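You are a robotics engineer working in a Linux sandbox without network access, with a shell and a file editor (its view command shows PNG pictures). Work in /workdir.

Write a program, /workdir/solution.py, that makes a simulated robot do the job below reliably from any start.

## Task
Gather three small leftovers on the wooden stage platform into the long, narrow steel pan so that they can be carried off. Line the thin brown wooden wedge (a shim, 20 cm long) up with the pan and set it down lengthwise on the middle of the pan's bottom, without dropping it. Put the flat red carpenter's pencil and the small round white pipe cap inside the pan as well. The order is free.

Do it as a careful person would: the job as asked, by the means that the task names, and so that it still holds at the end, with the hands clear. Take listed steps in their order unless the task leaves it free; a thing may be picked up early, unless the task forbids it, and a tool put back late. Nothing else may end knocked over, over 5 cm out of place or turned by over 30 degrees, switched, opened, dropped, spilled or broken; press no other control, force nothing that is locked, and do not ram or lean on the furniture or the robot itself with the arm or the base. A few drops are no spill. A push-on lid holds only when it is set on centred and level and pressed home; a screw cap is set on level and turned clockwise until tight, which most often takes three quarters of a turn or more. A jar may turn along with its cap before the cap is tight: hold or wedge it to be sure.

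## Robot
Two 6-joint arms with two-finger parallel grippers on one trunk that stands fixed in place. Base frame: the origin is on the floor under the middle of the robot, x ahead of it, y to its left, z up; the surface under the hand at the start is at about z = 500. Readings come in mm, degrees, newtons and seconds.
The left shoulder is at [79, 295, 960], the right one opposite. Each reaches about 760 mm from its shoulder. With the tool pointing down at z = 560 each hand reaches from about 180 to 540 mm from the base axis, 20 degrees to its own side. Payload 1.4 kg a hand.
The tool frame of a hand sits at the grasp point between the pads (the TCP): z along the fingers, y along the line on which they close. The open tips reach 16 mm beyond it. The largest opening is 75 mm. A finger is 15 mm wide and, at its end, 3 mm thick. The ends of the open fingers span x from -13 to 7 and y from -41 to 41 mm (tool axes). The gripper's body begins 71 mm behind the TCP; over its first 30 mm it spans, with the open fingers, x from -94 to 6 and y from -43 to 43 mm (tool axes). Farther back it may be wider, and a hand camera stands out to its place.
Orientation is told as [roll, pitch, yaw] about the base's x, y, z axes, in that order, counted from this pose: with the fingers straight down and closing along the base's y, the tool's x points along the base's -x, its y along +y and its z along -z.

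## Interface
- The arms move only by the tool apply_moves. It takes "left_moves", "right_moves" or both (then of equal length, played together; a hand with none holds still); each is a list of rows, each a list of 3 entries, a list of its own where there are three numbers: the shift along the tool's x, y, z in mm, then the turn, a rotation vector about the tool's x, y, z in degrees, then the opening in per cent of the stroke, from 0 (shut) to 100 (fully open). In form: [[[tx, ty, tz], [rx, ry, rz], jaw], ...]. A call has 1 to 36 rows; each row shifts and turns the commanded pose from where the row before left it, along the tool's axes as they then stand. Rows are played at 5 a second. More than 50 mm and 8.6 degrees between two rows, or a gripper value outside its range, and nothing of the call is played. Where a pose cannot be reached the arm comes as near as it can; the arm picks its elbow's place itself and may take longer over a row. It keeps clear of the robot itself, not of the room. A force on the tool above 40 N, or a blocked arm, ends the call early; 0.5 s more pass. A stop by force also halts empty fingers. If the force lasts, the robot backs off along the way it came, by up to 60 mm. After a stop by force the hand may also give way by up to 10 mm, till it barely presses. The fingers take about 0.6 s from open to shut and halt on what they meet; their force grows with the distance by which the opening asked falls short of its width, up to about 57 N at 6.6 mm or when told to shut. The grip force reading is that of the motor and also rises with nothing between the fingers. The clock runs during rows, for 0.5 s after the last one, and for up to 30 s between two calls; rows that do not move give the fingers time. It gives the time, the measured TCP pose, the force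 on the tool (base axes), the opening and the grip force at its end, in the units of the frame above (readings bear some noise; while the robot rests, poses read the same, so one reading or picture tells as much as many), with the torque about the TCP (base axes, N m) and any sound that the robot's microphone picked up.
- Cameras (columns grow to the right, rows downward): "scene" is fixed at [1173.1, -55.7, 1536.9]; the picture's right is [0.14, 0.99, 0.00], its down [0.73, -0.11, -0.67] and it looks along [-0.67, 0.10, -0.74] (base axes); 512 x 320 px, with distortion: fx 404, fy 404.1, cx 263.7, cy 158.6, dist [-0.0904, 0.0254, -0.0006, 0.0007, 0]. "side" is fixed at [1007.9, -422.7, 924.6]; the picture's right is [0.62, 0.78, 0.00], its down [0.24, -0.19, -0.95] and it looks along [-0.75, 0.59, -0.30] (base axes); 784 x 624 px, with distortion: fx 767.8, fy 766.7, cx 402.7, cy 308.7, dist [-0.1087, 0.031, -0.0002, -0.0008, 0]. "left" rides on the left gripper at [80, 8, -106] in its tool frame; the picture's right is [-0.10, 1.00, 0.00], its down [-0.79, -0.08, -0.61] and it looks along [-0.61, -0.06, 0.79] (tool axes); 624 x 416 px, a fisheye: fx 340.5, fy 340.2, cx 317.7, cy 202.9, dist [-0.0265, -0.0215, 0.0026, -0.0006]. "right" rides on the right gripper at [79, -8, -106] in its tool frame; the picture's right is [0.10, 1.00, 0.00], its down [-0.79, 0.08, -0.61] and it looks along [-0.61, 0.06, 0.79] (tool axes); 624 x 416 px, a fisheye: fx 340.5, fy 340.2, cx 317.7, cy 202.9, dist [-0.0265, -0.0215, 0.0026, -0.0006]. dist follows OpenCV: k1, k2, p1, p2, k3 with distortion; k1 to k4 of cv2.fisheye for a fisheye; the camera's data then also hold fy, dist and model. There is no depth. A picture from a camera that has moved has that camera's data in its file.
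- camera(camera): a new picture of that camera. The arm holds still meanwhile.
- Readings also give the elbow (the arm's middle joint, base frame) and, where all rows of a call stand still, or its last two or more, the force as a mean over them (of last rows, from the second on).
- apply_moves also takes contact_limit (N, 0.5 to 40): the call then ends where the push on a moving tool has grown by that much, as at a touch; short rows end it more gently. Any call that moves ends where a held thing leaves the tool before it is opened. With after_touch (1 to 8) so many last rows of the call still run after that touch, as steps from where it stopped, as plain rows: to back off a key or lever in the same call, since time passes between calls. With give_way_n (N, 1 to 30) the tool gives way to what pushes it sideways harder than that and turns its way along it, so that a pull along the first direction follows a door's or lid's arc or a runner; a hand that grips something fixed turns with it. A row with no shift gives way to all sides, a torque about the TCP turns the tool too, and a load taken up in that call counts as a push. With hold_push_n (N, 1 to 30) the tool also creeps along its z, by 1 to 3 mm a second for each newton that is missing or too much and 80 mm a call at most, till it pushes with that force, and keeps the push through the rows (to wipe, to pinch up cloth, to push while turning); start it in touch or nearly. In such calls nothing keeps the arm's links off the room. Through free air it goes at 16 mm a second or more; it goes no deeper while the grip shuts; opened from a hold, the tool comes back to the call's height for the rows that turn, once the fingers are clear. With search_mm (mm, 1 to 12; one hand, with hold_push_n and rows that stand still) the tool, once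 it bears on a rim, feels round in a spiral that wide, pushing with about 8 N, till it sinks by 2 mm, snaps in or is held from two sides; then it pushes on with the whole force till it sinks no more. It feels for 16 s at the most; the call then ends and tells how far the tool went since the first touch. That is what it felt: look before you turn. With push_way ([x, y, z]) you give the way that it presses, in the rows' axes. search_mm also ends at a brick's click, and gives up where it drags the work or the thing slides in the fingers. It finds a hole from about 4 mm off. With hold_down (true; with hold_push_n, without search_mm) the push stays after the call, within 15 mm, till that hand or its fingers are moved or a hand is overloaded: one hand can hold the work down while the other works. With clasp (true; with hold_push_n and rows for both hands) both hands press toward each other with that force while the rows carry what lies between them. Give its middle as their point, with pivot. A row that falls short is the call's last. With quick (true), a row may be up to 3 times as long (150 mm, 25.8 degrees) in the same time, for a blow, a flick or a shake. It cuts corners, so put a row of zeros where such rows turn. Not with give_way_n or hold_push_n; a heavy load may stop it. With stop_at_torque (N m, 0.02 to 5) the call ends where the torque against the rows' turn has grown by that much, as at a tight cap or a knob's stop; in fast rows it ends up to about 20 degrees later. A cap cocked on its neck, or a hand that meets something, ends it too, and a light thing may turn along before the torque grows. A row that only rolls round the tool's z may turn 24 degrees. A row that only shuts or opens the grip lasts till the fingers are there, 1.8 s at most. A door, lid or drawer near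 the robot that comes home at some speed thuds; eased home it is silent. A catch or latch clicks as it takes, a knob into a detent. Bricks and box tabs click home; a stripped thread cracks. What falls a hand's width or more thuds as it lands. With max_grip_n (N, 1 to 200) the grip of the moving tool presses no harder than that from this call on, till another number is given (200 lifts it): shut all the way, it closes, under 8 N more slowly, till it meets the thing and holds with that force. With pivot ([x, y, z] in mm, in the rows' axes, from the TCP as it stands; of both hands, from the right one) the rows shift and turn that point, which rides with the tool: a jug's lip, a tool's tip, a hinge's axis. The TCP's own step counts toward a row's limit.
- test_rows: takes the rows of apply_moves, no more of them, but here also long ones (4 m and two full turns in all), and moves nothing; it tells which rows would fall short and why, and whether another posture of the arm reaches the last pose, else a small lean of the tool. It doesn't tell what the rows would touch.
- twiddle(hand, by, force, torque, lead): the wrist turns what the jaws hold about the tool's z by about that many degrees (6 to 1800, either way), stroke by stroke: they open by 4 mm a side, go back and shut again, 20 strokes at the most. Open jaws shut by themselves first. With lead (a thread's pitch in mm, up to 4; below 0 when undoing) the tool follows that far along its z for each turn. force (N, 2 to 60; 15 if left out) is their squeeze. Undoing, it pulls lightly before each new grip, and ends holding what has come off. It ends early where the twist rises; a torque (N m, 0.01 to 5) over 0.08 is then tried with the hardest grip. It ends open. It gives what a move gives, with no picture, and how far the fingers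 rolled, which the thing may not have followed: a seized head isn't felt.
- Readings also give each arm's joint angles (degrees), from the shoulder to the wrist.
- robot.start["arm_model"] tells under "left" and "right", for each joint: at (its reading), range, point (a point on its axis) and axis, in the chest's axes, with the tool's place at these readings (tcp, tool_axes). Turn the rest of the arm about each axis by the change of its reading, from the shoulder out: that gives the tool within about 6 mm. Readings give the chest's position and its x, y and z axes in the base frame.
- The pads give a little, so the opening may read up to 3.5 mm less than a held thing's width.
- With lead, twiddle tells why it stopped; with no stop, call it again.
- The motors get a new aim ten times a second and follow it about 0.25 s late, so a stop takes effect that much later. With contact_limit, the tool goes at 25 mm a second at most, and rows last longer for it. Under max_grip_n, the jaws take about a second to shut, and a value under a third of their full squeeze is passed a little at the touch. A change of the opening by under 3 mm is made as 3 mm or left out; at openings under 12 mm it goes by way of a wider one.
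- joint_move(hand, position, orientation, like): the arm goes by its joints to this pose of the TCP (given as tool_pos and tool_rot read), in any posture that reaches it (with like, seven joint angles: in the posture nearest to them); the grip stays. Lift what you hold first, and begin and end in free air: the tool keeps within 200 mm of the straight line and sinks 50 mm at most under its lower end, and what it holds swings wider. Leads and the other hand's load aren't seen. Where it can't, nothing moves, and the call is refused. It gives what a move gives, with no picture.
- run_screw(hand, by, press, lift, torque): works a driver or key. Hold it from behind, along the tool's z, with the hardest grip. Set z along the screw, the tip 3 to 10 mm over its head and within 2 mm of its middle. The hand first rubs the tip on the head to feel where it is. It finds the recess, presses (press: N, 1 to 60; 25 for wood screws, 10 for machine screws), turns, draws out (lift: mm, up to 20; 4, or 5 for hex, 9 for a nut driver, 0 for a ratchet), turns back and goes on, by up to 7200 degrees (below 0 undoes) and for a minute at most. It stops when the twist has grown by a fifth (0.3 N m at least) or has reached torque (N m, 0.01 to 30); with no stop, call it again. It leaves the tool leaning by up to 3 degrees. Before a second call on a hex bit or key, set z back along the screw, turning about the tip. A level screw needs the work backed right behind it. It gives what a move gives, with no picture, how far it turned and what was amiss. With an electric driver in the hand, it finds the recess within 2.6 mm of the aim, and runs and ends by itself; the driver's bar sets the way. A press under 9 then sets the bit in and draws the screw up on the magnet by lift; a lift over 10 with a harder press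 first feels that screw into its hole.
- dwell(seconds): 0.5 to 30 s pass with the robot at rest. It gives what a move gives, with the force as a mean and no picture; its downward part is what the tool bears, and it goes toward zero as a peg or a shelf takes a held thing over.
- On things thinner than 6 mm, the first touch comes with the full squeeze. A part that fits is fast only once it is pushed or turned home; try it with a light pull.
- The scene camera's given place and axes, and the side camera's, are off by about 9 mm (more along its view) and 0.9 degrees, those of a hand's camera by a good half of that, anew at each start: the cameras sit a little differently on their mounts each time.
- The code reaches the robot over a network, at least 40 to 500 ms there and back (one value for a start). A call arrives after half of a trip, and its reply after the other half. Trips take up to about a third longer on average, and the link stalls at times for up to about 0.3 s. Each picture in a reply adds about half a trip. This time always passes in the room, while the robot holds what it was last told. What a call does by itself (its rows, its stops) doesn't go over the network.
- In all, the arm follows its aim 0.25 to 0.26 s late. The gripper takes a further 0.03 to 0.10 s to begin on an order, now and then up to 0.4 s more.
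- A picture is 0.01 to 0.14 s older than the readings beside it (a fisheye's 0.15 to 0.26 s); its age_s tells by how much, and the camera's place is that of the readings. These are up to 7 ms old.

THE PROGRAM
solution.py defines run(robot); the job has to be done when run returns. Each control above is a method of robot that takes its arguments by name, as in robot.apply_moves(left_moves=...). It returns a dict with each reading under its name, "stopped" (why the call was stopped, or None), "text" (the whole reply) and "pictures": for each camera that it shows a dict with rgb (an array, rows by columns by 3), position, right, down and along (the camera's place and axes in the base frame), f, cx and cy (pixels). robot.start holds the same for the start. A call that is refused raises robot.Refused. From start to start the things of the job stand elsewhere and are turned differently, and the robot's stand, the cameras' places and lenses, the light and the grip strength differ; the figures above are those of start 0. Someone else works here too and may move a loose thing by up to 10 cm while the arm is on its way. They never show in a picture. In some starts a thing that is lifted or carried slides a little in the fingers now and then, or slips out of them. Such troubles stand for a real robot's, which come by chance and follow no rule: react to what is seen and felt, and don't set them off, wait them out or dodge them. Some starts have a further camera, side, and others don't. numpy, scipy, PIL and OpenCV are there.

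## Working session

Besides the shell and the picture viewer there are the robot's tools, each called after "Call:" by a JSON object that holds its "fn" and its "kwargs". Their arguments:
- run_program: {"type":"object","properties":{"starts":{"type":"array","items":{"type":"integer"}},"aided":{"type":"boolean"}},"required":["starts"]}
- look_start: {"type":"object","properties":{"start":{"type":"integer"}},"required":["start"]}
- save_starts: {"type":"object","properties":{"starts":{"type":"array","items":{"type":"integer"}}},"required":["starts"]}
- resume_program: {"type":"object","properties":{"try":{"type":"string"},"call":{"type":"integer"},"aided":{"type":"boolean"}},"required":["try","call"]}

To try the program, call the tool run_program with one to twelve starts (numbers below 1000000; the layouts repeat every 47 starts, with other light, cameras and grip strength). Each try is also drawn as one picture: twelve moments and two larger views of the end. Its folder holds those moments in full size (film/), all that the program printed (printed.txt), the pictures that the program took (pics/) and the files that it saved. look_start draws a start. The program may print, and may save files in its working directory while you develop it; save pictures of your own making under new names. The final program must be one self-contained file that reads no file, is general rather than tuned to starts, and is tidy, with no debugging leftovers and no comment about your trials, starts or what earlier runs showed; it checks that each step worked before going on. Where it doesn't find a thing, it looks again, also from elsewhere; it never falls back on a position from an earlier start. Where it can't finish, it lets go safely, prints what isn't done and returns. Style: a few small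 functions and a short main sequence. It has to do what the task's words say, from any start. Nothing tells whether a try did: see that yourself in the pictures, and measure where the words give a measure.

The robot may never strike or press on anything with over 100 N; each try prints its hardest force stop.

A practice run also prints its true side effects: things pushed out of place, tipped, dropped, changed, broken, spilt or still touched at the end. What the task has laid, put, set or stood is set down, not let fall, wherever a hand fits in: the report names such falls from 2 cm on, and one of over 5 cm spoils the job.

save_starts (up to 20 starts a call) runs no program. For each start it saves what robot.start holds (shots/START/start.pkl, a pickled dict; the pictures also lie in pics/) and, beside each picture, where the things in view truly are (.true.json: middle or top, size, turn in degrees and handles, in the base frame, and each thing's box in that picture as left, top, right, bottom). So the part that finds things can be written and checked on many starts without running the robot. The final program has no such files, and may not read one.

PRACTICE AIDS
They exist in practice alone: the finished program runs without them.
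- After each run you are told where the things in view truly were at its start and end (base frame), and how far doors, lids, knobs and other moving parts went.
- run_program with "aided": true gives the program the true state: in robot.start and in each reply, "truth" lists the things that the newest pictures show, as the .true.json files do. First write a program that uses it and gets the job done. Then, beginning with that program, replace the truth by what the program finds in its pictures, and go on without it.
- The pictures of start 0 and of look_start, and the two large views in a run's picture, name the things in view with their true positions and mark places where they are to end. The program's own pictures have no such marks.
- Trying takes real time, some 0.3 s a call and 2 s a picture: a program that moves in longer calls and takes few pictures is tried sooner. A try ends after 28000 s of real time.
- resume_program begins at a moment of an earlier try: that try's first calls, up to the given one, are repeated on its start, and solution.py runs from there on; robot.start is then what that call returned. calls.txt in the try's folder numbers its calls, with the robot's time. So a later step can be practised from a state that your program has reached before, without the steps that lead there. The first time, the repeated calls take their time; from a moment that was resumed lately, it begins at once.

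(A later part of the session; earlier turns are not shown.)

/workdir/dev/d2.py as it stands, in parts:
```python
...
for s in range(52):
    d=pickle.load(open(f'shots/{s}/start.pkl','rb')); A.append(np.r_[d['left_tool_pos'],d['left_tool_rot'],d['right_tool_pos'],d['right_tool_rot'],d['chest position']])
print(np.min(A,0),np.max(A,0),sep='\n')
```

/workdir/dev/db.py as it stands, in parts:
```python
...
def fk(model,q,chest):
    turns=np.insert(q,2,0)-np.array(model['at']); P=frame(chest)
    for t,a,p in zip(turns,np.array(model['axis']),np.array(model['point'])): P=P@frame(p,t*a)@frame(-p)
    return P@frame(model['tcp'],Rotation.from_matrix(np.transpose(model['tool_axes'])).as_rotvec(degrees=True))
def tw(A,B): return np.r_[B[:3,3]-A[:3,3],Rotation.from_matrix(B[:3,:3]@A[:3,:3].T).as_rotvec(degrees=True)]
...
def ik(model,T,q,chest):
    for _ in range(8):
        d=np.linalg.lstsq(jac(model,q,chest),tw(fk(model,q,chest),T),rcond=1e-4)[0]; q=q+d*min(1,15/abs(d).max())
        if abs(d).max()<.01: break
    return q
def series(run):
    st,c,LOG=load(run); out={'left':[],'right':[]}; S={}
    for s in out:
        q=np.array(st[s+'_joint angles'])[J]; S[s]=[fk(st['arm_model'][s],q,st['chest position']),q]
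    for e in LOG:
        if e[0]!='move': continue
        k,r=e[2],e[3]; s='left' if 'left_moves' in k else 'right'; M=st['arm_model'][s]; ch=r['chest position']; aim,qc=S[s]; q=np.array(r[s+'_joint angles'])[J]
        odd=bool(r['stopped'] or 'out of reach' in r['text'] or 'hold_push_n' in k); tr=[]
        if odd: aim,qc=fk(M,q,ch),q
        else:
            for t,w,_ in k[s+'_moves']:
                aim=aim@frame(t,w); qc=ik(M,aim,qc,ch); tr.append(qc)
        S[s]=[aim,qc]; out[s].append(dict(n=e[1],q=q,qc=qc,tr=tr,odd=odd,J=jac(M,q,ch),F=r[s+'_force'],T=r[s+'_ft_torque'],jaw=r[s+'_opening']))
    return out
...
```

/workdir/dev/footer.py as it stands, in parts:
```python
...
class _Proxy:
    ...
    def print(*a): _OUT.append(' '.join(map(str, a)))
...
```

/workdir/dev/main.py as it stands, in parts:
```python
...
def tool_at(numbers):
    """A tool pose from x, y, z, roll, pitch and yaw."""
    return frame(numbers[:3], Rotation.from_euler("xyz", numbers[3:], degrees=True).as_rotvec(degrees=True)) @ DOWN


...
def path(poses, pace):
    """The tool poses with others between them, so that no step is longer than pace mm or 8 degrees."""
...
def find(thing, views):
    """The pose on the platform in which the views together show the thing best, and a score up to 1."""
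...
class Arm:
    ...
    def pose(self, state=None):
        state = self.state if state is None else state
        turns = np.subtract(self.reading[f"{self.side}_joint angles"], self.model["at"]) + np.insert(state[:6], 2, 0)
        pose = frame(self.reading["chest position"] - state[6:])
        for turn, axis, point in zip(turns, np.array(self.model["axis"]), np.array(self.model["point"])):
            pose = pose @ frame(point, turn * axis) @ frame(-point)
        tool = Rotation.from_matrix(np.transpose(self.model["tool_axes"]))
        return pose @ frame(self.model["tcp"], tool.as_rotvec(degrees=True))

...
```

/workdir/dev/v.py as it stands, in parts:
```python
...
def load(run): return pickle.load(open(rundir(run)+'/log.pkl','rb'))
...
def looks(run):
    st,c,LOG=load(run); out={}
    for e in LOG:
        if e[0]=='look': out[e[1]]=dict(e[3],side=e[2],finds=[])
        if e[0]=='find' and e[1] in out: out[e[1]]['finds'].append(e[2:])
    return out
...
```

Call:
{"fn": "run_program", "kwargs": {"starts": [33,25,16,26,27,28,29,30,31,32,34,35], "aided": true}}

```text
start 33: the program ran to its end; ended at 629 s after 318 calls; force stops 1, the hardest at 40 N; side effects: none; picture: runs/016_start33/film.png
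truly, at the start (base frame, mm): cedar shim middle [570.0, 1.0, 504.0], turned -78.0 degrees; mud pan top [530.0, 180.0, 504.0], turned 180.0 degrees; carpenter pencil middle [418.0, -59.0, 504.0], turned 163.0 degrees; mud pan middle [530.0, 180.0, 539.0], turned 180.0 degrees; pipe cap middle [674.0, 27.0, 518.0], turned -127.0 degrees; drink cup lid middle [450.0, 350.0, 663.0], turned 160.0 degrees; iced drink cup middle [450.0, 350.0, 580.0], turned 160.0 degrees
truly, at the end (base frame, mm): cedar shim middle [534.0, 181.0, 508.0], turned 0.0 degrees; mud pan top [530.0, 182.0, 504.0], turned -179.0 degrees; carpenter pencil middle [582.0, 187.0, 515.0], turned 1.0 degrees; mud pan middle [530.0, 182.0, 539.0], turned -179.0 degrees; pipe cap middle [446.0, 184.0, 524.0], turned -14.0 degrees; drink cup lid middle [450.0, 350.0, 663.0], turned 160.0 degrees; iced drink cup middle [450.0, 350.0, 580.0], turned 160.0 degrees; nail box middle [460.0, 550.0, 535.0], turned -163.0 degrees
bring: stopped in row 3 (left hand): the force on the tool passed its limit at 40 N (the readings are from aft
bring: the shim is not where it was
END calls 318 real 1047 cpu 75 shim seen [50.3  0.3] -1.2 true [-4.   1.1  8. ] -1.0

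start 25: the program ran to its end; ended at 504 s after 270 calls; force stops 0; side effects: none; picture: runs/016_start25/film.png
truly, at the start (base frame, mm): cedar shim middle [477.0, 104.0, 504.0], turned 22.0 degrees; mud pan top [530.0, 230.0, 504.0], turned 180.0 degrees; carpenter pencil middle [487.0, -22.0, 504.0], turned 16.0 degrees; mud pan middle [530.0, 230.0, 539.0], turned 180.0 degrees; pipe cap middle [674.0, 66.0, 518.0], turned -118.0 degrees; drink cup lid middle [450.0, 400.0, 663.0], turned 160.0 degrees; iced drink cup middle [450.0, 400.0, 580.0], turned 160.0 degrees; nail box middle [460.0, 600.0, 535.0], turned -163.0 degrees
truly, at the end (base frame, mm): cedar shim middle [534.0, 227.0, 508.0], turned 0.0 degrees; mud pan top [530.0, 229.0, 504.0], turned -180.0 degrees; carpenter pencil middle [574.0, 228.0, 515.0], turned -180.0 degrees; mud pan middle [530.0, 229.0, 539.0], turned -180.0 degrees; pipe cap middle [448.0, 230.0, 524.0], turned -9.0 degrees; drink cup lid middle [450.0, 400.0, 663.0], turned 160.0 degrees; iced drink cup middle [450.0, 400.0, 580.0], turned 160.0 degrees; nail box middle [460.0, 600.0, 535.0], turned -163.0 degrees
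bring: the fingers missed the pencil
END calls 270 real 903 cpu 65 shim seen [50.6 -0.7] 0.1 true [-4.  2.  8.] 0.0

start 16: the program ran to its end; ended at 396 s after 199 calls; force stops 0; side effects: none; picture: runs/016_start16/film.png
truly, at the start (base frame, mm): cedar shim middle [497.0, 23.0, 504.0], turned 3.0 degrees; mud pan top [420.0, 119.0, 504.0], turned 180.0 degrees; carpenter pencil middle [367.0, -187.0, 504.0], turned -30.0 degrees; mud pan middle [420.0, 119.0, 539.0], turned 180.0 degrees; pipe cap middle [654.0, -14.0, 518.0], turned 109.0 degrees; drink cup lid middle [400.0, 300.0, 663.0], turned 160.0 degrees; iced drink cup middle [400.0, 300.0, 580.0], turned 160.0 degrees
truly, at the end (base frame, mm): cedar shim middle [427.0, 129.0, 508.0], turned -1.0 degrees; mud pan top [418.0, 127.0, 504.0], turned 180.0 degrees; carpenter pencil middle [456.0, 127.0, 514.0], turned 179.0 degrees; mud pan middle [418.0, 127.0, 539.0], turned 180.0 degrees; pipe cap middle [337.0, 133.0, 524.0], turned -142.0 degrees; drink cup lid middle [400.0, 300.0, 663.0], turned 160.0 degrees; iced drink cup middle [400.0, 300.0, 580.0], turned 160.0 degrees; nail box middle [410.0, 500.0, 535.0], turned -163.0 degrees
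truly, parts that move: battery lamp battery latch turns from 0 (shut) to 50 (open) degrees: 0 at the start, 0 to 0 on the way, 0 at the end; battery lamp power button slides from 0 (shut) to 4 (open) mm: -0 at the start, -0 to -0 on the way, -0 at the end
bring: the pencil is not where it was
END calls 199 real 727 cpu 54 shim seen [47.5  2.3] -1.5 true [-9. -2.  8.] -1.0

start 26: the program ran to its end; ended at 289 s after 141 calls; force stops 0; side effects: none; picture: runs/016_start26/film.png
truly, at the start (base frame, mm): cedar shim middle [347.0, -4.0, 504.0], turned 110.0 degrees; mud pan top [353.0, 202.0, 504.0], turned 171.0 degrees; carpenter pencil middle [498.0, -168.0, 504.0], turned -31.0 degrees; mud pan middle [353.0, 202.0, 539.0], turned 171.0 degrees; pipe cap middle [504.0, -29.0, 518.0], turned -93.0 degrees; drink cup lid middle [350.0, 350.0, 663.0], turned 160.0 degrees; iced drink cup middle [350.0, 350.0, 580.0], turned 160.0 degrees; nail box middle [360.0, 550.0, 535.0], turned -163.0 degrees; baseboard offcut middle [630.0, 200.0, 506.0], turned 177.0 degrees
truly, at the end (base frame, mm): cedar shim middle [356.0, 200.0, 508.0], turned 169.0 degrees; mud pan top [353.0, 202.0, 504.0], turned 171.0 degrees; carpenter pencil middle [383.0, 197.0, 512.0], turned 170.0 degrees; mud pan middle [353.0, 202.0, 539.0], turned 171.0 degrees; pipe cap middle [271.0, 221.0, 531.0], turned -19.0 degrees; drink cup lid middle [350.0, 350.0, 663.0], turned 160.0 degrees; iced drink cup middle [350.0, 350.0, 580.0], turned 160.0 degrees; nail box middle [360.0, 550.0, 535.0], turned -163.0 degrees
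END calls 141 real 511 cpu 35 shim seen [43.2 -4.6] -1.6 true [-3.3  1.5  8. ] -2.0

start 27: the program ran to its end; ended at 320 s after 173 calls; force stops 0; side effects: none; picture: runs/016_start27/film.png
truly, at the start (base frame, mm): cedar shim middle [445.0, 2.0, 504.0], turned 111.0 degrees; mud pan top [530.0, 180.0, 504.0], turned 180.0 degrees; carpenter pencil middle [594.0, -159.0, 504.0], turned -2.0 degrees; mud pan middle [530.0, 180.0, 539.0], turned 180.0 degrees; pipe cap middle [564.0, -81.0, 518.0], turned 124.0 degrees; drink cup lid middle [450.0, 350.0, 663.0], turned 160.0 degrees; iced drink cup middle [450.0, 350.0, 580.0], turned 160.0 degrees; baseboard offcut middle [730.0, 200.0, 506.0], turned 177.0 degrees
truly, at the end (base frame, mm): cedar shim middle [537.0, 180.0, 508.0], turned 179.0 degrees; mud pan top [530.0, 180.0, 504.0], turned 180.0 degrees; carpenter pencil middle [569.0, 181.0, 512.0], turned 179.0 degrees; mud pan middle [530.0, 180.0, 539.0], turned 180.0 degrees; pipe cap middle [446.0, 181.0, 531.0], turned -169.0 degrees; drink cup lid middle [450.0, 350.0, 663.0], turned 160.0 degrees; iced drink cup middle [450.0, 350.0, 580.0], turned 160.0 degrees; nail box middle [460.0, 550.0, 535.0], turned -163.0 degrees
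END calls 173 real 592 cpu 43 shim seen [50.8 -2.1] -1.5 true [-7.  0.  8.] -1.0

start 28: the program ran to its end; ended at 240 s after 125 calls; force stops 0; side effects: none; picture: runs/016_start28/film.png
truly, at the start (base frame, mm): cedar shim middle [440.0, 40.0, 504.0], turned 180.0 degrees; mud pan top [411.0, 167.0, 504.0], turned -168.0 degrees; carpenter pencil middle [419.0, -60.0, 504.0], turned -52.0 degrees; mud pan middle [411.0, 167.0, 539.0], turned -168.0 degrees; pipe cap middle [570.0, -135.0, 518.0], turned 33.0 degrees; drink cup lid middle [400.0, 350.0, 663.0], turned 160.0 degrees; iced drink cup middle [400.0, 350.0, 580.0], turned 160.0 degrees
truly, at the end (base frame, mm): cedar shim middle [413.0, 168.0, 508.0], turned -169.0 degrees; mud pan top [411.0, 168.0, 504.0], turned -168.0 degrees; carpenter pencil middle [461.0, 183.0, 511.0], turned 11.0 degrees; mud pan middle [411.0, 168.0, 539.0], turned -168.0 degrees; pipe cap middle [329.0, 155.0, 530.0], turned 99.0 degrees; drink cup lid middle [400.0, 350.0, 663.0], turned 160.0 degrees; iced drink cup middle [400.0, 350.0, 580.0], turned 160.0 degrees; nail box middle [410.0, 550.0, 535.0], turned -163.0 degrees
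bring: the pencil is not where it was
END calls 125 real 446 cpu 35 shim seen [46.2 -1. ] -1.3 true [-2.   0.4  8. ] -1.0

start 29: the program ran to its end; ended at 286 s after 140 calls; force stops 0; side effects: none; picture: runs/016_start29/film.png
truly, at the start (base frame, mm): cedar shim middle [472.0, 75.0, 504.0], turned -3.0 degrees; mud pan top [480.0, 180.0, 504.0], turned 180.0 degrees; carpenter pencil middle [365.0, -130.0, 504.0], turned -6.0 degrees; mud pan middle [480.0, 180.0, 539.0], turned 180.0 degrees; pipe cap middle [596.0, -45.0, 518.0], turned -5.0 degrees; drink cup lid middle [400.0, 350.0, 663.0], turned 160.0 degrees; iced drink cup middle [400.0, 350.0, 580.0], turned 160.0 degrees; baseboard offcut middle [680.0, 200.0, 506.0], turned 177.0 degrees
truly, at the end (base frame, mm): cedar shim middle [477.0, 182.0, 508.0], turned 0.0 degrees; mud pan top [480.0, 180.0, 504.0], turned 180.0 degrees; carpenter pencil middle [535.0, 181.0, 515.0], turned -1.0 degrees; mud pan middle [480.0, 180.0, 539.0], turned 180.0 degrees; pipe cap middle [397.0, 181.0, 525.0], turned 106.0 degrees; drink cup lid middle [400.0, 350.0, 663.0], turned 160.0 degrees; iced drink cup middle [400.0, 350.0, 580.0], turned 160.0 degrees; nail box middle [410.0, 550.0, 535.0], turned -163.0 degrees
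truly, parts that move: battery lamp battery latch turns from 0 (shut) to 50 (open) degrees: 0 at the start, 0 to 0 on the way, 0 at the end
END calls 140 real 518 cpu 34 shim seen [49.9  1.8] 0.3 true [ 3. -2.  8.] 0.0

start 30: the program ran to its end; ended at 267 s after 140 calls; force stops 0; side effects: none; picture: runs/016_start30/film.png
truly, at the start (base frame, mm): cedar shim middle [495.0, 15.0, 504.0], turned -167.0 degrees; mud pan top [401.0, 169.0, 504.0], turned 8.0 degrees; carpenter pencil middle [342.0, -119.0, 504.0], turned -66.0 degrees; mud pan middle [401.0, 169.0, 539.0], turned 8.0 degrees; pipe cap middle [554.0, -135.0, 518.0], turned -40.0 degrees; drink cup lid middle [400.0, 350.0, 663.0], turned 160.0 degrees; iced drink cup middle [400.0, 350.0, 580.0], turned 160.0 degrees
truly, at the end (base frame, mm): cedar shim middle [404.0, 170.0, 508.0], turned -173.0 degrees; mud pan top [401.0, 169.0, 504.0], turned 8.0 degrees; carpenter pencil middle [374.0, 167.0, 514.0], turned 7.0 degrees; mud pan middle [401.0, 169.0, 539.0], turned 8.0 degrees; pipe cap middle [486.0, 182.0, 525.0], turned 74.0 degrees; drink cup lid middle [400.0, 350.0, 663.0], turned 160.0 degrees; iced drink cup middle [400.0, 350.0, 580.0], turned 160.0 degrees; nail box middle [410.0, 550.0, 535.0], turned -163.0 degrees
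END calls 140 real 489 cpu 35 shim seen [-38.5  -0. ] -0.6 true [3.1 0.6 8. ] -1.0

start 31: the program ran to its end; ended at 246 s after 108 calls; force stops 0; side effects: none; picture: runs/016_start31/film.png
truly, at the start (base frame, mm): cedar shim middle [420.0, 119.0, 504.0], turned -176.0 degrees; mud pan top [367.0, 243.0, 504.0], turned 167.0 degrees; carpenter pencil middle [335.0, -9.0, 504.0], turned -157.0 degrees; mud pan middle [367.0, 243.0, 539.0], turned 167.0 degrees; pipe cap middle [497.0, -25.0, 518.0], turned -76.0 degrees; drink cup lid middle [350.0, 400.0, 663.0], turned 160.0 degrees; iced drink cup middle [350.0, 400.0, 580.0], turned 160.0 degrees; baseboard offcut middle [630.0, 250.0, 506.0], turned 177.0 degrees; nail box middle [360.0, 600.0, 535.0], turned -163.0 degrees; joint tape roll middle [650.0, 570.0, 526.0], turned -174.0 degrees; building cable middle [649.0, 552.0, 505.0]
truly, at the end (base frame, mm): cedar shim middle [368.0, 243.0, 508.0], turned 166.0 degrees; mud pan top [367.0, 243.0, 504.0], turned 168.0 degrees; carpenter pencil middle [315.0, 254.0, 515.0], turned 167.0 degrees; mud pan middle [367.0, 243.0, 539.0], turned 168.0 degrees; pipe cap middle [444.0, 228.0, 525.0], turned 52.0 degrees; drink cup lid middle [350.0, 400.0, 663.0], turned 160.0 degrees; iced drink cup middle [350.0, 400.0, 580.0], turned 160.0 degrees; nail box middle [360.0, 600.0, 535.0], turned -163.0 degrees
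END calls 108 real 445 cpu 30 shim seen [-43.2  -1.9] -1.1 true [-1.  -0.2  8. ] -2.0

start 32: the program ran to its end; ended at 280 s after 149 calls; force stops 0; side effects: none; picture: runs/016_start32/film.png
truly, at the start (base frame, mm): cedar shim middle [326.0, -29.0, 504.0], turned -13.0 degrees; mud pan top [376.0, 141.0, 504.0], turned 3.0 degrees; carpenter pencil middle [342.0, -149.0, 504.0], turned 136.0 degrees; mud pan middle [376.0, 141.0, 539.0], turned 3.0 degrees; pipe cap middle [548.0, 7.0, 518.0], turned 166.0 degrees; drink cup lid middle [350.0, 350.0, 663.0], turned 160.0 degrees; iced drink cup middle [350.0, 350.0, 580.0], turned 160.0 degrees; lumber offcut middle [700.0, -130.0, 519.0], turned 163.0 degrees; baseboard offcut middle [630.0, 200.0, 506.0], turned 177.0 degrees
truly, at the end (base frame, mm): cedar shim middle [384.0, 137.0, 508.0], turned 3.0 degrees; mud pan top [376.0, 141.0, 504.0], turned 3.0 degrees; carpenter pencil middle [411.0, 141.0, 514.0], turned -177.0 degrees; mud pan middle [376.0, 141.0, 539.0], turned 3.0 degrees; pipe cap middle [296.0, 140.0, 524.0], turned -140.0 degrees; drink cup lid middle [350.0, 350.0, 663.0], turned 160.0 degrees; iced drink cup middle [350.0, 350.0, 580.0], turned 160.0 degrees; nail box middle [360.0, 550.0, 535.0], turned -163.0 degrees
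truly, parts that move: battery lamp battery latch turns from 0 (shut) to 50 (open) degrees: 0 at the start, 0 to 0 on the way, 0 at the end
bring: the shim is out of reach
END calls 149 real 508 cpu 40 shim seen [49.6 -2.3] 0.8 true [ 7.8 -4.4  8. ] 0.0

start 34: the program ran to its end; ended at 376 s after 166 calls; force stops 0; side effects: none; picture: runs/016_start34/film.png
truly, at the start (base frame, mm): cedar shim middle [354.0, 90.0, 504.0], turned -2.0 degrees; mud pan top [378.0, 188.0, 504.0], turned -180.0 degrees; carpenter pencil middle [460.0, -41.0, 504.0], turned -84.0 degrees; mud pan middle [378.0, 188.0, 539.0], turned -180.0 degrees; pipe cap middle [599.0, 55.0, 518.0], turned -140.0 degrees; drink cup lid middle [350.0, 400.0, 663.0], turned 160.0 degrees; iced drink cup middle [350.0, 400.0, 580.0], turned 160.0 degrees
truly, at the end (base frame, mm): cedar shim middle [376.0, 192.0, 508.0], turned -1.0 degrees; mud pan top [378.0, 189.0, 504.0], turned -180.0 degrees; carpenter pencil middle [433.0, 191.0, 515.0], turned 0.0 degrees; mud pan middle [378.0, 189.0, 539.0], turned -180.0 degrees; pipe cap middle [312.0, -86.0, 518.0], turned 98.0 degrees; drink cup lid middle [350.0, 400.0, 663.0], turned 160.0 degrees; iced drink cup middle [350.0, 400.0, 580.0], turned 160.0 degrees; nail box middle [360.0, 600.0, 535.0], turned -163.0 degrees
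truly, parts that move: battery lamp battery latch turns from 0 (shut) to 50 (open) degrees: 0 at the start, 0 to 0 on the way, 0 at the end; battery lamp power button slides from 0 (shut) to 4 (open) mm: -0 at the start, -0 to -0 on the way, -0 at the end
bring: the arm fell short
bring: the arm fell short
bring: the arm fell short
bring: the arm fell short
bring: the arm fell short
survey: the pan is not seen
Not done: the cap is not at its place in the pan.
END calls 166 real 653 cpu 55 shim seen [-1.5  2.7] -0.7 true [ 2. -3.  8.] -1.0

start 35: the program ran to its end; ended at 221 s after 108 calls; force stops 0; side effects: none; picture: runs/016_start35/film.png
truly, at the start (base frame, mm): cedar shim middle [466.0, 35.0, 504.0], turned -173.0 degrees; mud pan top [403.0, 157.0, 504.0], turned 168.0 degrees; carpenter pencil middle [371.0, -103.0, 504.0], turned -80.0 degrees; mud pan middle [403.0, 157.0, 539.0], turned 168.0 degrees; pipe cap middle [477.0, -55.0, 518.0], turned 41.0 degrees; drink cup lid middle [400.0, 350.0, 663.0], turned 160.0 degrees; iced drink cup middle [400.0, 350.0, 580.0], turned 160.0 degrees; nail box middle [410.0, 550.0, 535.0], turned -163.0 degrees
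truly, at the end (base frame, mm): cedar shim middle [412.0, 155.0, 508.0], turned 167.0 degrees; mud pan top [403.0, 157.0, 504.0], turned 168.0 degrees; carpenter pencil middle [456.0, 148.0, 512.0], turned -12.0 degrees; mud pan middle [403.0, 157.0, 539.0], turned 168.0 degrees; pipe cap middle [327.0, 181.0, 531.0], turned 110.0 degrees; drink cup lid middle [400.0, 350.0, 663.0], turned 160.0 degrees; iced drink cup middle [400.0, 350.0, 580.0], turned 160.0 degrees; nail box middle [410.0, 550.0, 535.0], turned -163.0 degrees
END calls 108 real 402 cpu 29 shim seen [46.1 -1.9] -2.0 true [-9.2  0.1  8. ] -1.0
```

```bash
cd /workdir; cat > dev/t.sh <<'E'
#!/bin/sh
# t.sh start pattern before [after] : log lines round the first match
d=$(ls -d /workdir/runs/*_start$1 | tail -1); [ -d "$1" ] && d=$1
grep -m${5:-1} -B$3 -A${4:-0} -- "$2" $d/out.txt | sed -E 's/ st \[.*//; s/ +/ /g; s/\[ /[/g; s/\. / /g; s/ \]/]/g' | cut -c1-150
E
sh dev/t.sh 33 STOP 14 3; echo; sh dev/t.sh 34 "fell short" 8 3; echo; sh dev/t.sh 32 "out of reach" 8; sh dev/t.sh 32 "PLAN shim" 6; python - <<'E'
import sys; sys.path[:0]=['dev','.']
from v import *
for r in ('34',):
    st,c,LOG=load(r)
    for e in LOG:
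        if e[0]=='move' and 'out of reach' in e[3]['text']:
            t=e[3]['text']; i=t.find('out of reach'); s='left' if 'left_moves' in e[2] else 'right'; print(r,e[1],s,len(list(e[2].values())[0]),t[i+40:i+150].split('\n')[0],e[3][s+'_joint angles'],e[3][s+'_tool_pos'],e[3][s+'_tool_rot'])
E
```

```text
 [9] find pencil [72.5 160] y162 sc 0.62 err [2.3 -1.3] -1.0 tz 4
PLAN shim sto left tool [202.1 282.3 16.1 0 -30 -77.9] grip [-64 0 16.1] via []
 [11] to [181.2 380.1 126.1 0 -30 -77.9] miss [4.3 1.3 6.8 1.1 0.1 -0] F [-4.2, 1.4, 2.9]
[12] look left at [185.4 390.2 132.4 1.1 -29 -77.2]
 [12] follow shim d [5.9 1.3] 0.1 sc 0.72 err [7 -0.2] 0.2 tz 4
 [13] to [204.5 276.7 96.1 0 -30 -77.8] miss [-0.3 -3.6 0.8 -0.1 -1 -0.6] F [-7.6, 2.6, 3.2]
 [14] to [204.5 276.7 88.1 0 -30 -77.8] miss [0.3 -0.4 1.2 -0 0.2 -0.2] F [-7.0, 3.1, 3.3]
 [15] to [204.5 276.7 74.1 0 -30 -77.8] miss [0.2 0.6 -0.8 -0 0.2 -0.1] F [-4.0, 1.9, 1.4]
 [16] to [204.5 276.7 56.1 0 -30 -77.8] miss [1.3 -0.3 -0.3 0.1 -0.1 0.1] F [-6.1, 3.3, 3.8]
 [16] low miss [0.6 1.2 -0.3] [-0.1 -0.1 -0.1] F [-6.1, 3.3, 3.8]
[17] look left at [201.4 275.4 57 -0.1 -29.9 -78.4]
 [17] follow shim d [4 -0.1] -0.1 sc 0.71 err [10.9 -0.3] 0.0 tz 4
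 [18] to [205.4 272.8 48.1 0 -30 -78] miss [-1 1.1 -0.8 0.1 0.2 -0.2] F [-7.7, 3.6, 5.3]
 [19] to [205.4 272.8 34.1 0 -30 -78] miss [8.7 -3.9 8.8 1.2 -0.8 -0.6] F [-7.5, 4.0, 6.1]
 STOP 20 stopped in row 3 (left hand): the force on the tool passed its limit at 40 N (the readings are from after the stop); the commanded pose is no
bring: stopped in row 3 (left hand): the force on the tool passed its limit at 40 N (the readings are from after the stop); the commanded pose is now 
 [21] to [200.4 275.6 155 -0.5 -29.8 -77.8] miss [6.5 -1.7 6.2 0.9 -0.5 -0.4] F [12.7, -4.3, -4.9]
 [22] to [-61.5 562.4 352.1 0 0 0] miss [1.4 -1.7 2.1 -0.1 -0.3 -0.5] F [3.5, 0.1, -0.4]

[74] look left at [53.6 400.6 337.2 1 9.2 -1.6]
 [75] to [30.9 514.6 353 0 0 0] miss [0.2 -1 -0.6 -0.2 -0.3 0.6] F [2.7, 1.2, 1.0]
 [74] find pan [132 360.] y-1 sc 0.48 err [-7.3 -1] -1.0 tz 39
 [74] find shim [122.5 360] y0 sc 0.85 err [1.8 0] 0.0 tz 8
 [74] find cap [57.5 85] y0 sc 0.80 err [1.2 1.1] 0.0 tz 18
 [74] find pencil [205 137.5] y96 sc 0.63 err [1.4 -0.9] 0.0 tz 4
 shim seen [-2.3 0.7] -0.1 true [4 -1 8.] 0.0
PLAN cap sto right tool [55.6 79.8 29.1 0 -30 60] grip [-4 0 29.1] via []
bring: the arm fell short
 [77] to [32.2 -177.6 350.3 0 0 0] miss [1 -0.4 -3 0.3 -0.2 1.4] F [-3.2, 1.0, 0.1]
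 [78] to [55 90 340 0 8 0.] miss [3.1 -4.5 0.9 -0.4 -0.4 -0.4] F [-5.4, -4.0, 0.3]
[79] look right at [57.6 87.4 342.3 -0.1 7.6 -0.3]

 [8] to [50 400 340 0 9 0.] miss [0.1 -0.4 -1.9 1.1 0.5 -1.2] F [3.6, -1.6, -1.0]
[9] look left at [49.2 397.8 337.7 1.1 9.3 -1.6]
 [10] to [22.7 565.3 349.9 0 0 0] miss [-2.8 0.2 0.3 -0.1 0.1 1] F [4.6, 0.4, -1.0]
 [9] find pan [128 364.] y3 sc 0.56 err [5.4 2.7] 0.0 tz 39
 [9] find shim [297.5 525] y90 sc 0.54 err [143.9 376] -77.0 tz 4
 [9] find cap [295 227.5] y0 sc 0.71 err [-0.1 -0.5] 0.0 tz 18
 [9] find pencil [95 65.] y135 sc 0.66 err [1.3 -0] -1.0 tz 4
PLAN none shim stowings
bring: the shim is out of reach
[17] look left at [61.1 359.9 338 1.3 9.8 -1.5]
 [18] to [22 563.1 350.1 0 0 0] miss [-1.8 -2.6 -3.4 -0.4 -0.2 1.1] F [2.6, 0.6, -0.1]
 [17] find pan [128 364.] y3 sc 0.57 err [5.4 2.7] 0.0 tz 39
 [17] find shim [72.5 192.5] y168 sc 0.50 err [-0.6 1.4] 1.0 tz 4
 [17] find cap [295 227.5] y0 sc 0.72 err [-0.1 -0.5] 0.0 tz 18
 [17] find pencil [95 65.] y135 sc 0.67 err [1.3 -0] -1.0 tz 4
PLAN shim sto left tool [70.5 193.5 16.1 -0 -5 -12.7] grip [-0.7 0 16.1] via []
34 76 right 13 rm can: row 12 (row 12: the arm would meet the robot's body; short by 12.0 mm and 3.0 degrees) [27.9, 50.5, 0.0, 157.4, -55.3, 77.1, -27.7] [262.8, -172.9, 651.8] [-2.6, -30.0, 59.5]
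34 86 right 13 rm can: row 12 (row 12: the arm would meet the robot's body; short by 7.0 mm and 2.0 degrees) [26.5, 52.4, 0.0, 156.5, -55.9, 76.5, -29.3] [265.4, -177.2, 645.8] [-2.7, -29.9, 59.8]
34 96 right 13 rm can: row 12 (row 12: the arm would meet the robot's body; short by 10.0 mm and 2.0 degrees) [26.7, 51.1, 0.0, 157.3, -55.1, 76.1, -29.2] [262.3, -176.7, 649.7] [-2.1, -29.9, 59.8]
34 106 right 13 rm can: row 12 (row 12: the arm would meet the robot's body; short by 6.0 mm and 1.0 degrees) [26.4, 52.6, 0.0, 156.4, -56.2, 75.4, -30.1] [265.3, -175.4, 645.6] [-2.4, -30.5, 60.7]
34 116 right 13 rm can: row 12 (row 12: the arm would meet the robot's body; short by 6.0 mm and 1.0 degrees) [26.1, 52.5, 0.0, 156.3, -55.7, 75.9, -30.3] [266.3, -177.6, 645.6] [-2.7, -30.1, 60.5]
```

```bash
cd /workdir; python - <<'E'
import sys,glob; sys.path[:0]=['dev','.']
from v import *
np.set_printoptions(precision=1,suppress=True,linewidth=200)
st,c,LOG=load('33')
for e in LOG:
    if e[0]=='move' and 15<=e[1]<=20:
        r=e[3]; print(e[1],r['left_tool_pos'],r['left_joint angles'],r['left_force'],r['left_ft_torque'],r['left_elbow'])
K=looks('33'); print(K[17]['state'])
S={}
for d in sorted(glob.glob('runs/01[456]_start*')):
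    st,c,LOG=load(d)
    for e in LOG:
        if e[0]=='found' and e[5] is not None:
            err=norm(e[3][:2,3]-e[5][:2,3]); inp=e[5][2,3]>5 and e[2]!='cap' or e[5][2,3]>21
            S.setdefault((e[2],bool(inp) and e[2]!='pan'),[]).append((round(float(e[4]),2),round(err),d[7:8]+d[14:],e[1]))
for k,a in S.items():
    good=[x for x in a if x[1]<18]; bad=[x for x in a if x[1]>=18]
    print(k,len(a),'good lowest',sorted(good)[:6],'\n     bad',len(bad),sorted(bad)[::-1][:6])
E
python dev/v.py 3 0.6 32:4,7,9
```

```text
15 [553.5, 42.5, 577.4] [24.0, 91.8, 0.0, 45.9, 20.0, 67.5, -46.3] [-4.0, 1.9, 1.4] [-0.02, -0.02, 0.0] [319.2, 185.0, 952.1]
16 [555.3, 41.5, 560.4] [24.0, 96.1, 0.0, 41.1, 20.1, 67.4, -46.0] [-6.1, 3.3, 3.8] [0.0, -0.07, 0.01] [318.0, 184.9, 932.1]
18 [557.9, 40.1, 550.2] [24.1, 100.1, 0.0, 34.8, 22.2, 67.7, -45.7] [-7.7, 3.6, 5.3] [-0.04, -0.06, -0.02] [315.0, 186.0, 913.8]
19 [567.9, 35.4, 545.9] [24.1, 106.5, 0.0, 22.5, 26.7, 67.5, -45.4] [-7.5, 4.0, 6.1] [0.03, -0.08, -0.03] [309.0, 189.0, 885.1]
20 [554.9, 41.2, 529.3] [24.0, 106.6, 0.0, 26.3, 24.6, 67.4, -45.6] [6.3, -3.0, -5.6] [0.01, 0.02, 0.0] [309.0, 189.0, 885.1]
[  -0.8    0.3   -0.2    4.5   -1.6   -5.3  341.5 -222.4  497.9]
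('pan', False) 153 good lowest [(0.38, 9, '634', 157), (0.4, 9, '634', 94), (0.4, 9, '634', 124), (0.41, 4, '416', 40), (0.42, 3, '416', 77), (0.42, 7, '516', 178)] 
     bad 0 []
('shim', False) 37 good lowest [(0.45, 5, '44', 9), (0.46, 5, '54', 9), (0.5, 2, '632', 17), (0.54, 3, '521', 9), (0.55, 5, '626', 9), (0.61, 1, '416', 9)] 
     bad 1 [(0.54, 403, '632', 9)]
('cap', False) 96 good lowest [(0.65, 1, '47', 9), (0.65, 1, '521', 42), (0.65, 2, '626', 9), (0.67, 2, '522', 84), (0.67, 2, '626', 42), (0.68, 1, '521', 9)] 
     bad 0 []
('pencil', False) 130 good lowest [(0.44, 10, '416', 77), (0.45, 10, '629', 42), (0.45, 10, '629', 74), (0.47, 10, '416', 9), (0.48, 10, '416', 97), (0.48, 10, '516', 9)] 
     bad 0 []
('shim', True) 114 good lowest [(0.69, 4, '632', 50), (0.8, 1, '634', 165), (0.83, 1, '633', 187), (0.83, 2, '41', 40), (0.83, 3, '41', 70), (0.84, 1, '633', 145)] 
     bad 52 [(0.62, 37, '616', 165), (0.62, 36, '616', 198), (0.61, 41, '630', 139), (0.61, 35, '635', 107), (0.61, 30, '41', 162), (0.61, 30, '41', 132)]
('cap', True) 55 good lowest [(0.31, 6, '625', 181), (0.33, 3, '525', 241), (0.34, 4, '525', 208), (0.36, 9, '516', 229), (0.37, 8, '516', 197)] 
     bad 50 [(0.42, 424, '522', 214), (0.38, 423, '522', 181), (0.38, 405, '631', 107), (0.38, 359, '533', 238), (0.38, 355, '533', 271), (0.38, 353, '633', 251)]
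('pencil', True) 21 good lowest [(0.43, 6, '633', 317), (0.44, 6, '630', 139), (0.46, 7, '521', 137), (0.47, 7, '41', 162), (0.48, 7, '629', 139), (0.48, 8, '631', 107)] 
     bad 0 []
```

```bash
cd /workdir; grep look runs/016_start32/out.txt | head -3 | cut -c1-60; sh dev/t.sh 25 "missed" 14; echo; sh dev/t.sh 16 "is not where" 3; sh dev/t.sh 28 "is not where" 3
```

```text
[4] look right at [ 45.8 112.1 342.1  -4.3   6.1   2.1] st [
[7] look left at [117.4 386.8 348.3   2.5  11.1 -91. ] st [ 
[9] look left at [ 49.2 397.8 337.7   1.1   9.3  -1.6] st [ 
 [183] to [109.9 202.4 126.3 -0 -25 -120.8] miss [4.2 0.1 8.2 1.3 0.7 -0.3] F [-6.1, 2.3, 2.9]
[184] look left at [113.2 209.1 131.1 0.5 -24.2 -120.2]
 [184] follow pencil d [-1.1 0.4] 0.1 sc 0.76 err [2.5 2.1] 0.3 tz 4
 [185] to [63.8 124.6 96.3 0 -25 -120.7] miss [-3.3 -0.4 0.5 -0.4 0 -0.5] F [-6.2, 5.3, 4.5]
 [186] to [63.8 124.6 88.3 0 -25 -120.7] miss [-1 -2.1 -0.5 0.1 -0.3 -0.3] F [-3.8, 3.4, 2.9]
 [187] to [63.8 124.6 74.3 0 -25 -120.7] miss [0.7 -2.1 1.3 0.3 -0.3 0.1] F [0.3, -0.3, 1.8]
 [188] to [63.8 124.6 56.3 0 -25 -120.7] miss [-0.6 -0.6 -0.3 -0.1 -0.1 0.1] F [-9.4, 7.0, 6.8]
 [188] low miss [0.8 -0.2 -0.3] [0 -0.1 -0.1] F [-9.4, 7.0, 6.8]
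[189] look left at [62.6 124.6 56.6 -0.3 -25 -120.7]
 [189] follow pencil d [-0 21.7] 0.0 sc 0.51 err [-56.1 2.4] 0.3 tz 4
 [190] to [82.4 113.5 48.3 0 -25 -120.7] miss [-1.1 0.9 0.1 -0.6 0.1 0.3] F [-8.6, 7.7, 6.5]
 [191] to [82.4 113.5 34.3 0 -25 -120.7] miss [-5 4.2 -8.1 -1 0.1 0.5] F [-1.7, 1.0, 0.0]
 [192] low feel miss [-2.8 -16.7 -4] [1.9 0.3 -1] F [-1.6, 0.3, -3.6]
 [193] jaw 0 -> 0.0 10.7N at [83.3 114.2 27.4 0.5 -25 -120.9] F [-1.3, 0.8, 2.8]
bring: the fingers missed the pencil

 [49] low miss [0.4 0.6 0.5] [-0.2 -0.3 -0.1] F [-2.2, 0.1, 2.3]
[50] look right at [52.8 90.2 58.2 0.1 0.2 -29.9]
 [50] follow pencil d [0.4 -0.1] 0.0 sc 0.04 err [-76.6 -37.8] 1.9 tz 4
bring: the pencil is not where it was
 [81] low miss [-0.6 0.1 -0.1] [0 0.1 -0.1] F [-4.1, 3.2, 4.1]
[82] look left at [104.4 172.8 55.2 -0.1 -19.7 -52.6]
 [82] follow pencil d [-0 0.] 0.0 sc 0.05 err [-48.6 59] 0.5 tz 4
bring: the pencil is not where it was
```

View /tmp/m.png

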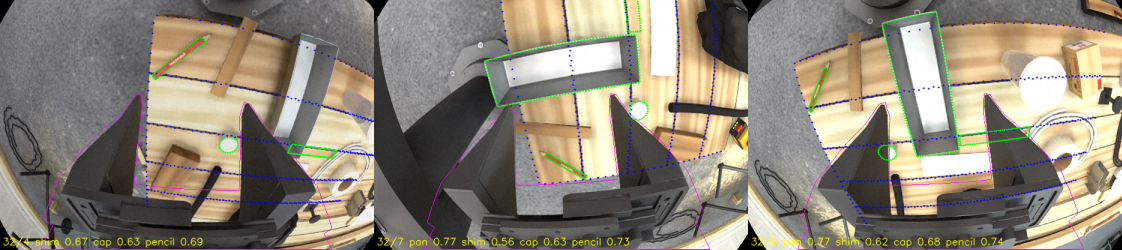

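```bash
cd /workdir; python dev/db.py 33 left 13 21 2>/dev/null; python - <<'E'
import sys,glob; sys.path[:0]=['dev','.']
from v import *
st,c,LOG=load('33')
for e in LOG:
    if e[0]=='move' and e[1]==20: print(e[3]['stopped'], np.round([r[0] for r in e[2]['left_moves']],1).tolist())
for d in sorted(glob.glob('runs/01[0-6]_start*')):
    try: st,c,LOG=load(d)
    except Exception: continue
    for e in LOG:
        if e[0]=='move':
            s='left' if 'left_moves' in e[2] else 'right'; q=e[3][s+'_joint angles']
            if q[1]>105 or e[3]['stopped']: print(d[7:],e[1],s[0],q[:5],e[3][s+'_force'],'STOP '+e[3]['stopped'][30:70] if e[3]['stopped'] else '')
E
```

```text
13  dcmd [ 11.8  16.5 -27.3   6.1   1.5  11.7] dq [ 11.7  16.8 -27.8   6.1   0.6  11.2] e [ 0.1  0.4  0.2  0.3  0.3 -0. ]
14  dcmd [-0.1  1.8 -1.9  0.6  1.   0.3] dq [ 0.   1.8 -2.3  1.1  1.1  0.1] e [-0.   0.4  0.6 -0.2  0.2  0.2]
15  dcmd [-0.1  3.1 -2.8 -0.5 -0.1  0.2] dq [-0.1  3.3 -3.1 -0.2  0.   0. ] e [ 0.   0.3  0.9 -0.5  0.1  0.3]
16  dcmd [ 0.   4.2 -4.6  0.2 -0.1  0.2] dq [ 0.   4.3 -4.8  0.1 -0.1  0.3] e [ 0.1  0.1  1.  -0.4  0.1  0.2]
18  dcmd [ 0.1  4.4 -7.3  2.7  0.1  0.5] dq [ 0.1  4.  -6.3  2.1  0.3  0.3] e [ 0.   0.5  0.   0.2 -0.1  0.4]
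19  dcmd [-0.   6.2 -9.9  3.6 -0.2  0.3] dq [  0.    6.4 -12.3   4.5  -0.2   0.3] e [ 0.   0.3  2.4 -0.7 -0.   0.4]
20 odd dcmd [-0.1 -0.2  1.4 -1.4 -0.1 -0.6] dq [-0.1  0.1  3.8 -2.1 -0.1 -0.2] e [0. 0. 0. 0. 0. 0.]
21  dcmd [  0.  -30.1  32.1  -2.    0.    0. ] dq [ -0.1 -30.2  30.9  -1.6   0.   -0.1] e [ 0.1  0.1  1.2 -0.4  0.   0.1]
stopped in row 3 (left hand): the force on the tool passed its limit at 40 N (the readings are from after the stop); the commanded pose is now the measured one [[4.6, -2.7, 4.1], [4.6, -2.6, 4.1], [4.6, -2.6, 4.2], [-0.0, 0.0, -0.0]]
0_start5 41 l [23.1, 109.5, 0.0, 31.2, -1.3] [1.6, -1.0, -0.1] 
0_start5 42 l [23.2, 109.4, 0.0, 32.3, -2.7] [-2.4, 0.9, 2.7] 
0_start7 23 l [36.7, 106.9, 0.0, 32.5, 4.2] [1.1, -0.8, 3.9] 
0_start7 24 l [36.6, 107.4, 0.0, 32.1, 3.5] [-3.1, 2.1, 5.4] 
0_start7 42 l [37.1, 108.9, 0.0, 28.6, 5.7] [-1.7, 2.4, 4.7] 
0_start7 43 l [37.1, 108.9, 0.0, 28.4, 5.6] [-4.4, 4.1, 7.3] 
0_start7 56 l [36.8, 106.3, 0.0, 33.8, 3.9] [-9.3, 7.9, 10.6] 
0_start7 57 l [36.8, 106.9, 0.0, 33.2, 2.6] [-4.8, 5.2, 6.3] 
0_start7 75 l [37.1, 109.3, 0.0, 22.1, 8.7] [-10.0, 9.7, 16.5] 
0_start7 76 l [37.1, 109.2, 0.0, 22.6, 9.4] [-16.7, 14.2, 18.6] 
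0_start8 103 r [34.0, 105.9, 0.0, 33.2, -0.9] [-8.4, -5.9, 6.6] 
0_start8 104 r [34.1, 106.6, 0.0, 23.8, 3.5] [-8.6, -6.1, 6.1] STOP  the force on the tool passed its limit 
0_start8 119 r [34.1, 106.4, 0.0, 31.0, 0.3] [-8.5, -5.7, 6.2] 
0_start8 120 r [34.1, 107.6, 0.0, 25.1, 4.4] [-4.4, -2.6, -0.8] STOP  the force on the tool passed its limit 
0_start8 135 r [33.9, 106.6, 0.0, 28.9, 1.3] [-10.8, -7.2, 8.3] 
0_start8 136 r [33.9, 107.9, 0.0, 24.4, 4.1] [4.6, 3.7, -5.3] STOP  the force on the tool passed its limit 
4_start16 67 r [25.1, 109.2, 0.0, 33.7, -19.2] [1.5, 0.6, -0.8] 
4_start16 68 r [25.1, 110.9, 0.0, 19.7, -14.6] [-10.6, -4.9, 19.7] 
4_start16 87 r [25.0, 109.7, 0.0, 31.9, -18.4] [-0.9, -1.1, 1.5] 
4_start16 88 r [25.0, 110.6, 0.0, 20.2, -13.9] [-13.4, -7.6, 21.2] 
4_start16 89 r [24.8, 105.3, 0.0, 38.8, -18.5] [11.9, 5.0, -9.2] 
4_start4 92 l [20.3, 105.2, 0.0, 26.8, 44.0] [1.9, -1.1, -1.0] 
5_start16 127 r [31.9, 106.8, 0.0, 39.5, -18.0] [-6.6, -3.2, 5.6] 
5_start16 128 r [31.9, 107.0, 0.0, 39.0, -17.8] [1.5, 1.3, 0.7] 
5_start16 169 l [23.0, 109.7, 0.0, 16.4, 56.2] [-0.1, -0.4, 9.7] 
5_start21 52 l [26.3, 106.8, 0.0, 39.2, -18.2] [-6.9, 2.8, 5.2] 
5_start21 53 l [26.3, 107.0, 0.0, 38.6, -17.4] [-1.2, -0.7, 2.0] 
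5_start25 124 r [26.4, 106.6, 0.0, 39.9, -14.0] [-3.7, -2.5, 4.5] 
5_start25 125 r [32.2, 107.4, 0.0, 38.5, -13.5] [-5.1, -4.3, 5.1] 
5_start33 152 l [26.7, 105.7, 0.0, 41.6, -21.0] [-6.4, 2.8, 6.0] 
5_start33 153 l [26.7, 106.1, 0.0, 40.7, -20.2] [3.0, -1.4, -0.5] 
6_start16 112 r [31.4, 107.4, 0.0, 37.2, -16.8] [-6.9, -3.7, 6.3] 
6_start16 113 r [31.4, 107.6, 0.0, 37.0, -16.3] [-5.2, -3.1, 5.5] 
6_start25 96 r [26.4, 106.2, 0.0, 40.1, -13.4] [-4.2, -2.3, 2.9] 
6_start25 97 r [32.3, 106.6, 0.0, 39.4, -13.1] [-5.0, -3.8, 5.0] 
6_start25 191 l [41.0, 109.7, 0.0, 17.8, 46.6] [-1.7, 1.0, 0.0] 
6_start25 192 l [41.0, 113.2, 0.0, 14.0, 48.1] [-1.6, 0.3, -3.6] 
6_start25 193 l [40.9, 110.5, 0.0, 15.9, 46.3] [-1.3, 0.8, 2.8] 
6_start25 194 l [40.9, 110.1, 0.0, 16.1, 46.3] [-1.3, 1.3, 2.9] 
6_start33 19 l [24.1, 106.5, 0.0, 22.5, 26.7] [-7.5, 4.0, 6.1] 
6_start33 20 l [24.0, 106.6, 0.0, 26.3, 24.6] [6.3, -3.0, -5.6] STOP the force on the tool passed its limit a
6_start33 58 l [33.4, 109.7, 0.0, 29.7, 0.2] [-8.5, 8.1, 12.0] 
6_start33 59 l [33.3, 110.6, 0.0, 28.6, -0.1] [0.4, 0.6, 3.0] 
```

```bash
cd /workdir; cat > /tmp/k.py <<'E'
import sys,warnings; sys.path[:0]=['dev','.']; warnings.simplefilter('ignore')
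from db import *
st,c,LOG=load('33'); M=st['arm_model']['left']
for z,tilts in ((516,(0,20,35,45)),(527,(40,50,55))):
  for tilt in tilts:
    q=np.array([0,80,60,40-tilt,90,0.]); o=f'z{z} t{tilt}:'
    for r in range(380,660,10):
        T=tool_at([60+r,300,z,0,-tilt,0]); q=ik(M,T,q,[0,0,960]); q=ik(M,T,q,[0,0,960])
        if q[2]<15 or norm(tw(fk(M,q,[0,0,960]),T))>1: break
        if q[2]<48: o+=f' {r}:({q[1]:.0f},{q[2]:.0f})'
    print(o)
# radial force against j4, free moves
A=[]
for d in sorted(glob.glob('runs/01[456]_start*')):
    st,c,LOG=load(d)
    for e in LOG:
        if e[0]=='move' and 'hold_push_n' not in e[2]:
            s='left' if 'left_moves' in e[2] else 'right'; A.append((e[3][s+'_joint angles'][3],norm(e[3][s+'_force'])))
A=np.array(A)
for a,b in pairwise([0,20,25,30,35,40,45,50,60,80,120,170]):
    f=A[(A[:,0]>=a)&(A[:,0]<b),1]
    if len(f): print(a,b,len(f),f.mean().round(1),f.max().round(1))
E
python /tmp/k.py
```

```text
z516 t0: 430:(99,45) 440:(103,36) 450:(111,18)
z516 t20: 520:(101,41) 530:(106,30)
z516 t35: 570:(102,42) 580:(107,33)
z516 t45: 590:(103,47) 600:(106,39) 610:(112,28)
z527 t40: 590:(102,42) 600:(107,32)
z527 t50: 610:(105,44) 620:(108,35) 630:(117,17)
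z527 t55: 620:(107,42) 630:(111,33)
0 20 4 7.9 22.9
20 25 2 18.3 26.2
25 30 5 5.6 13.2
30 35 5 6.0 10.0
35 40 23 7.0 15.9
40 45 58 7.0 13.8
45 50 109 6.2 14.8
50 60 398 6.7 14.3
60 80 836 5.7 12.9
80 120 948 4.1 9.4
120 170 604 3.3 7.1
```

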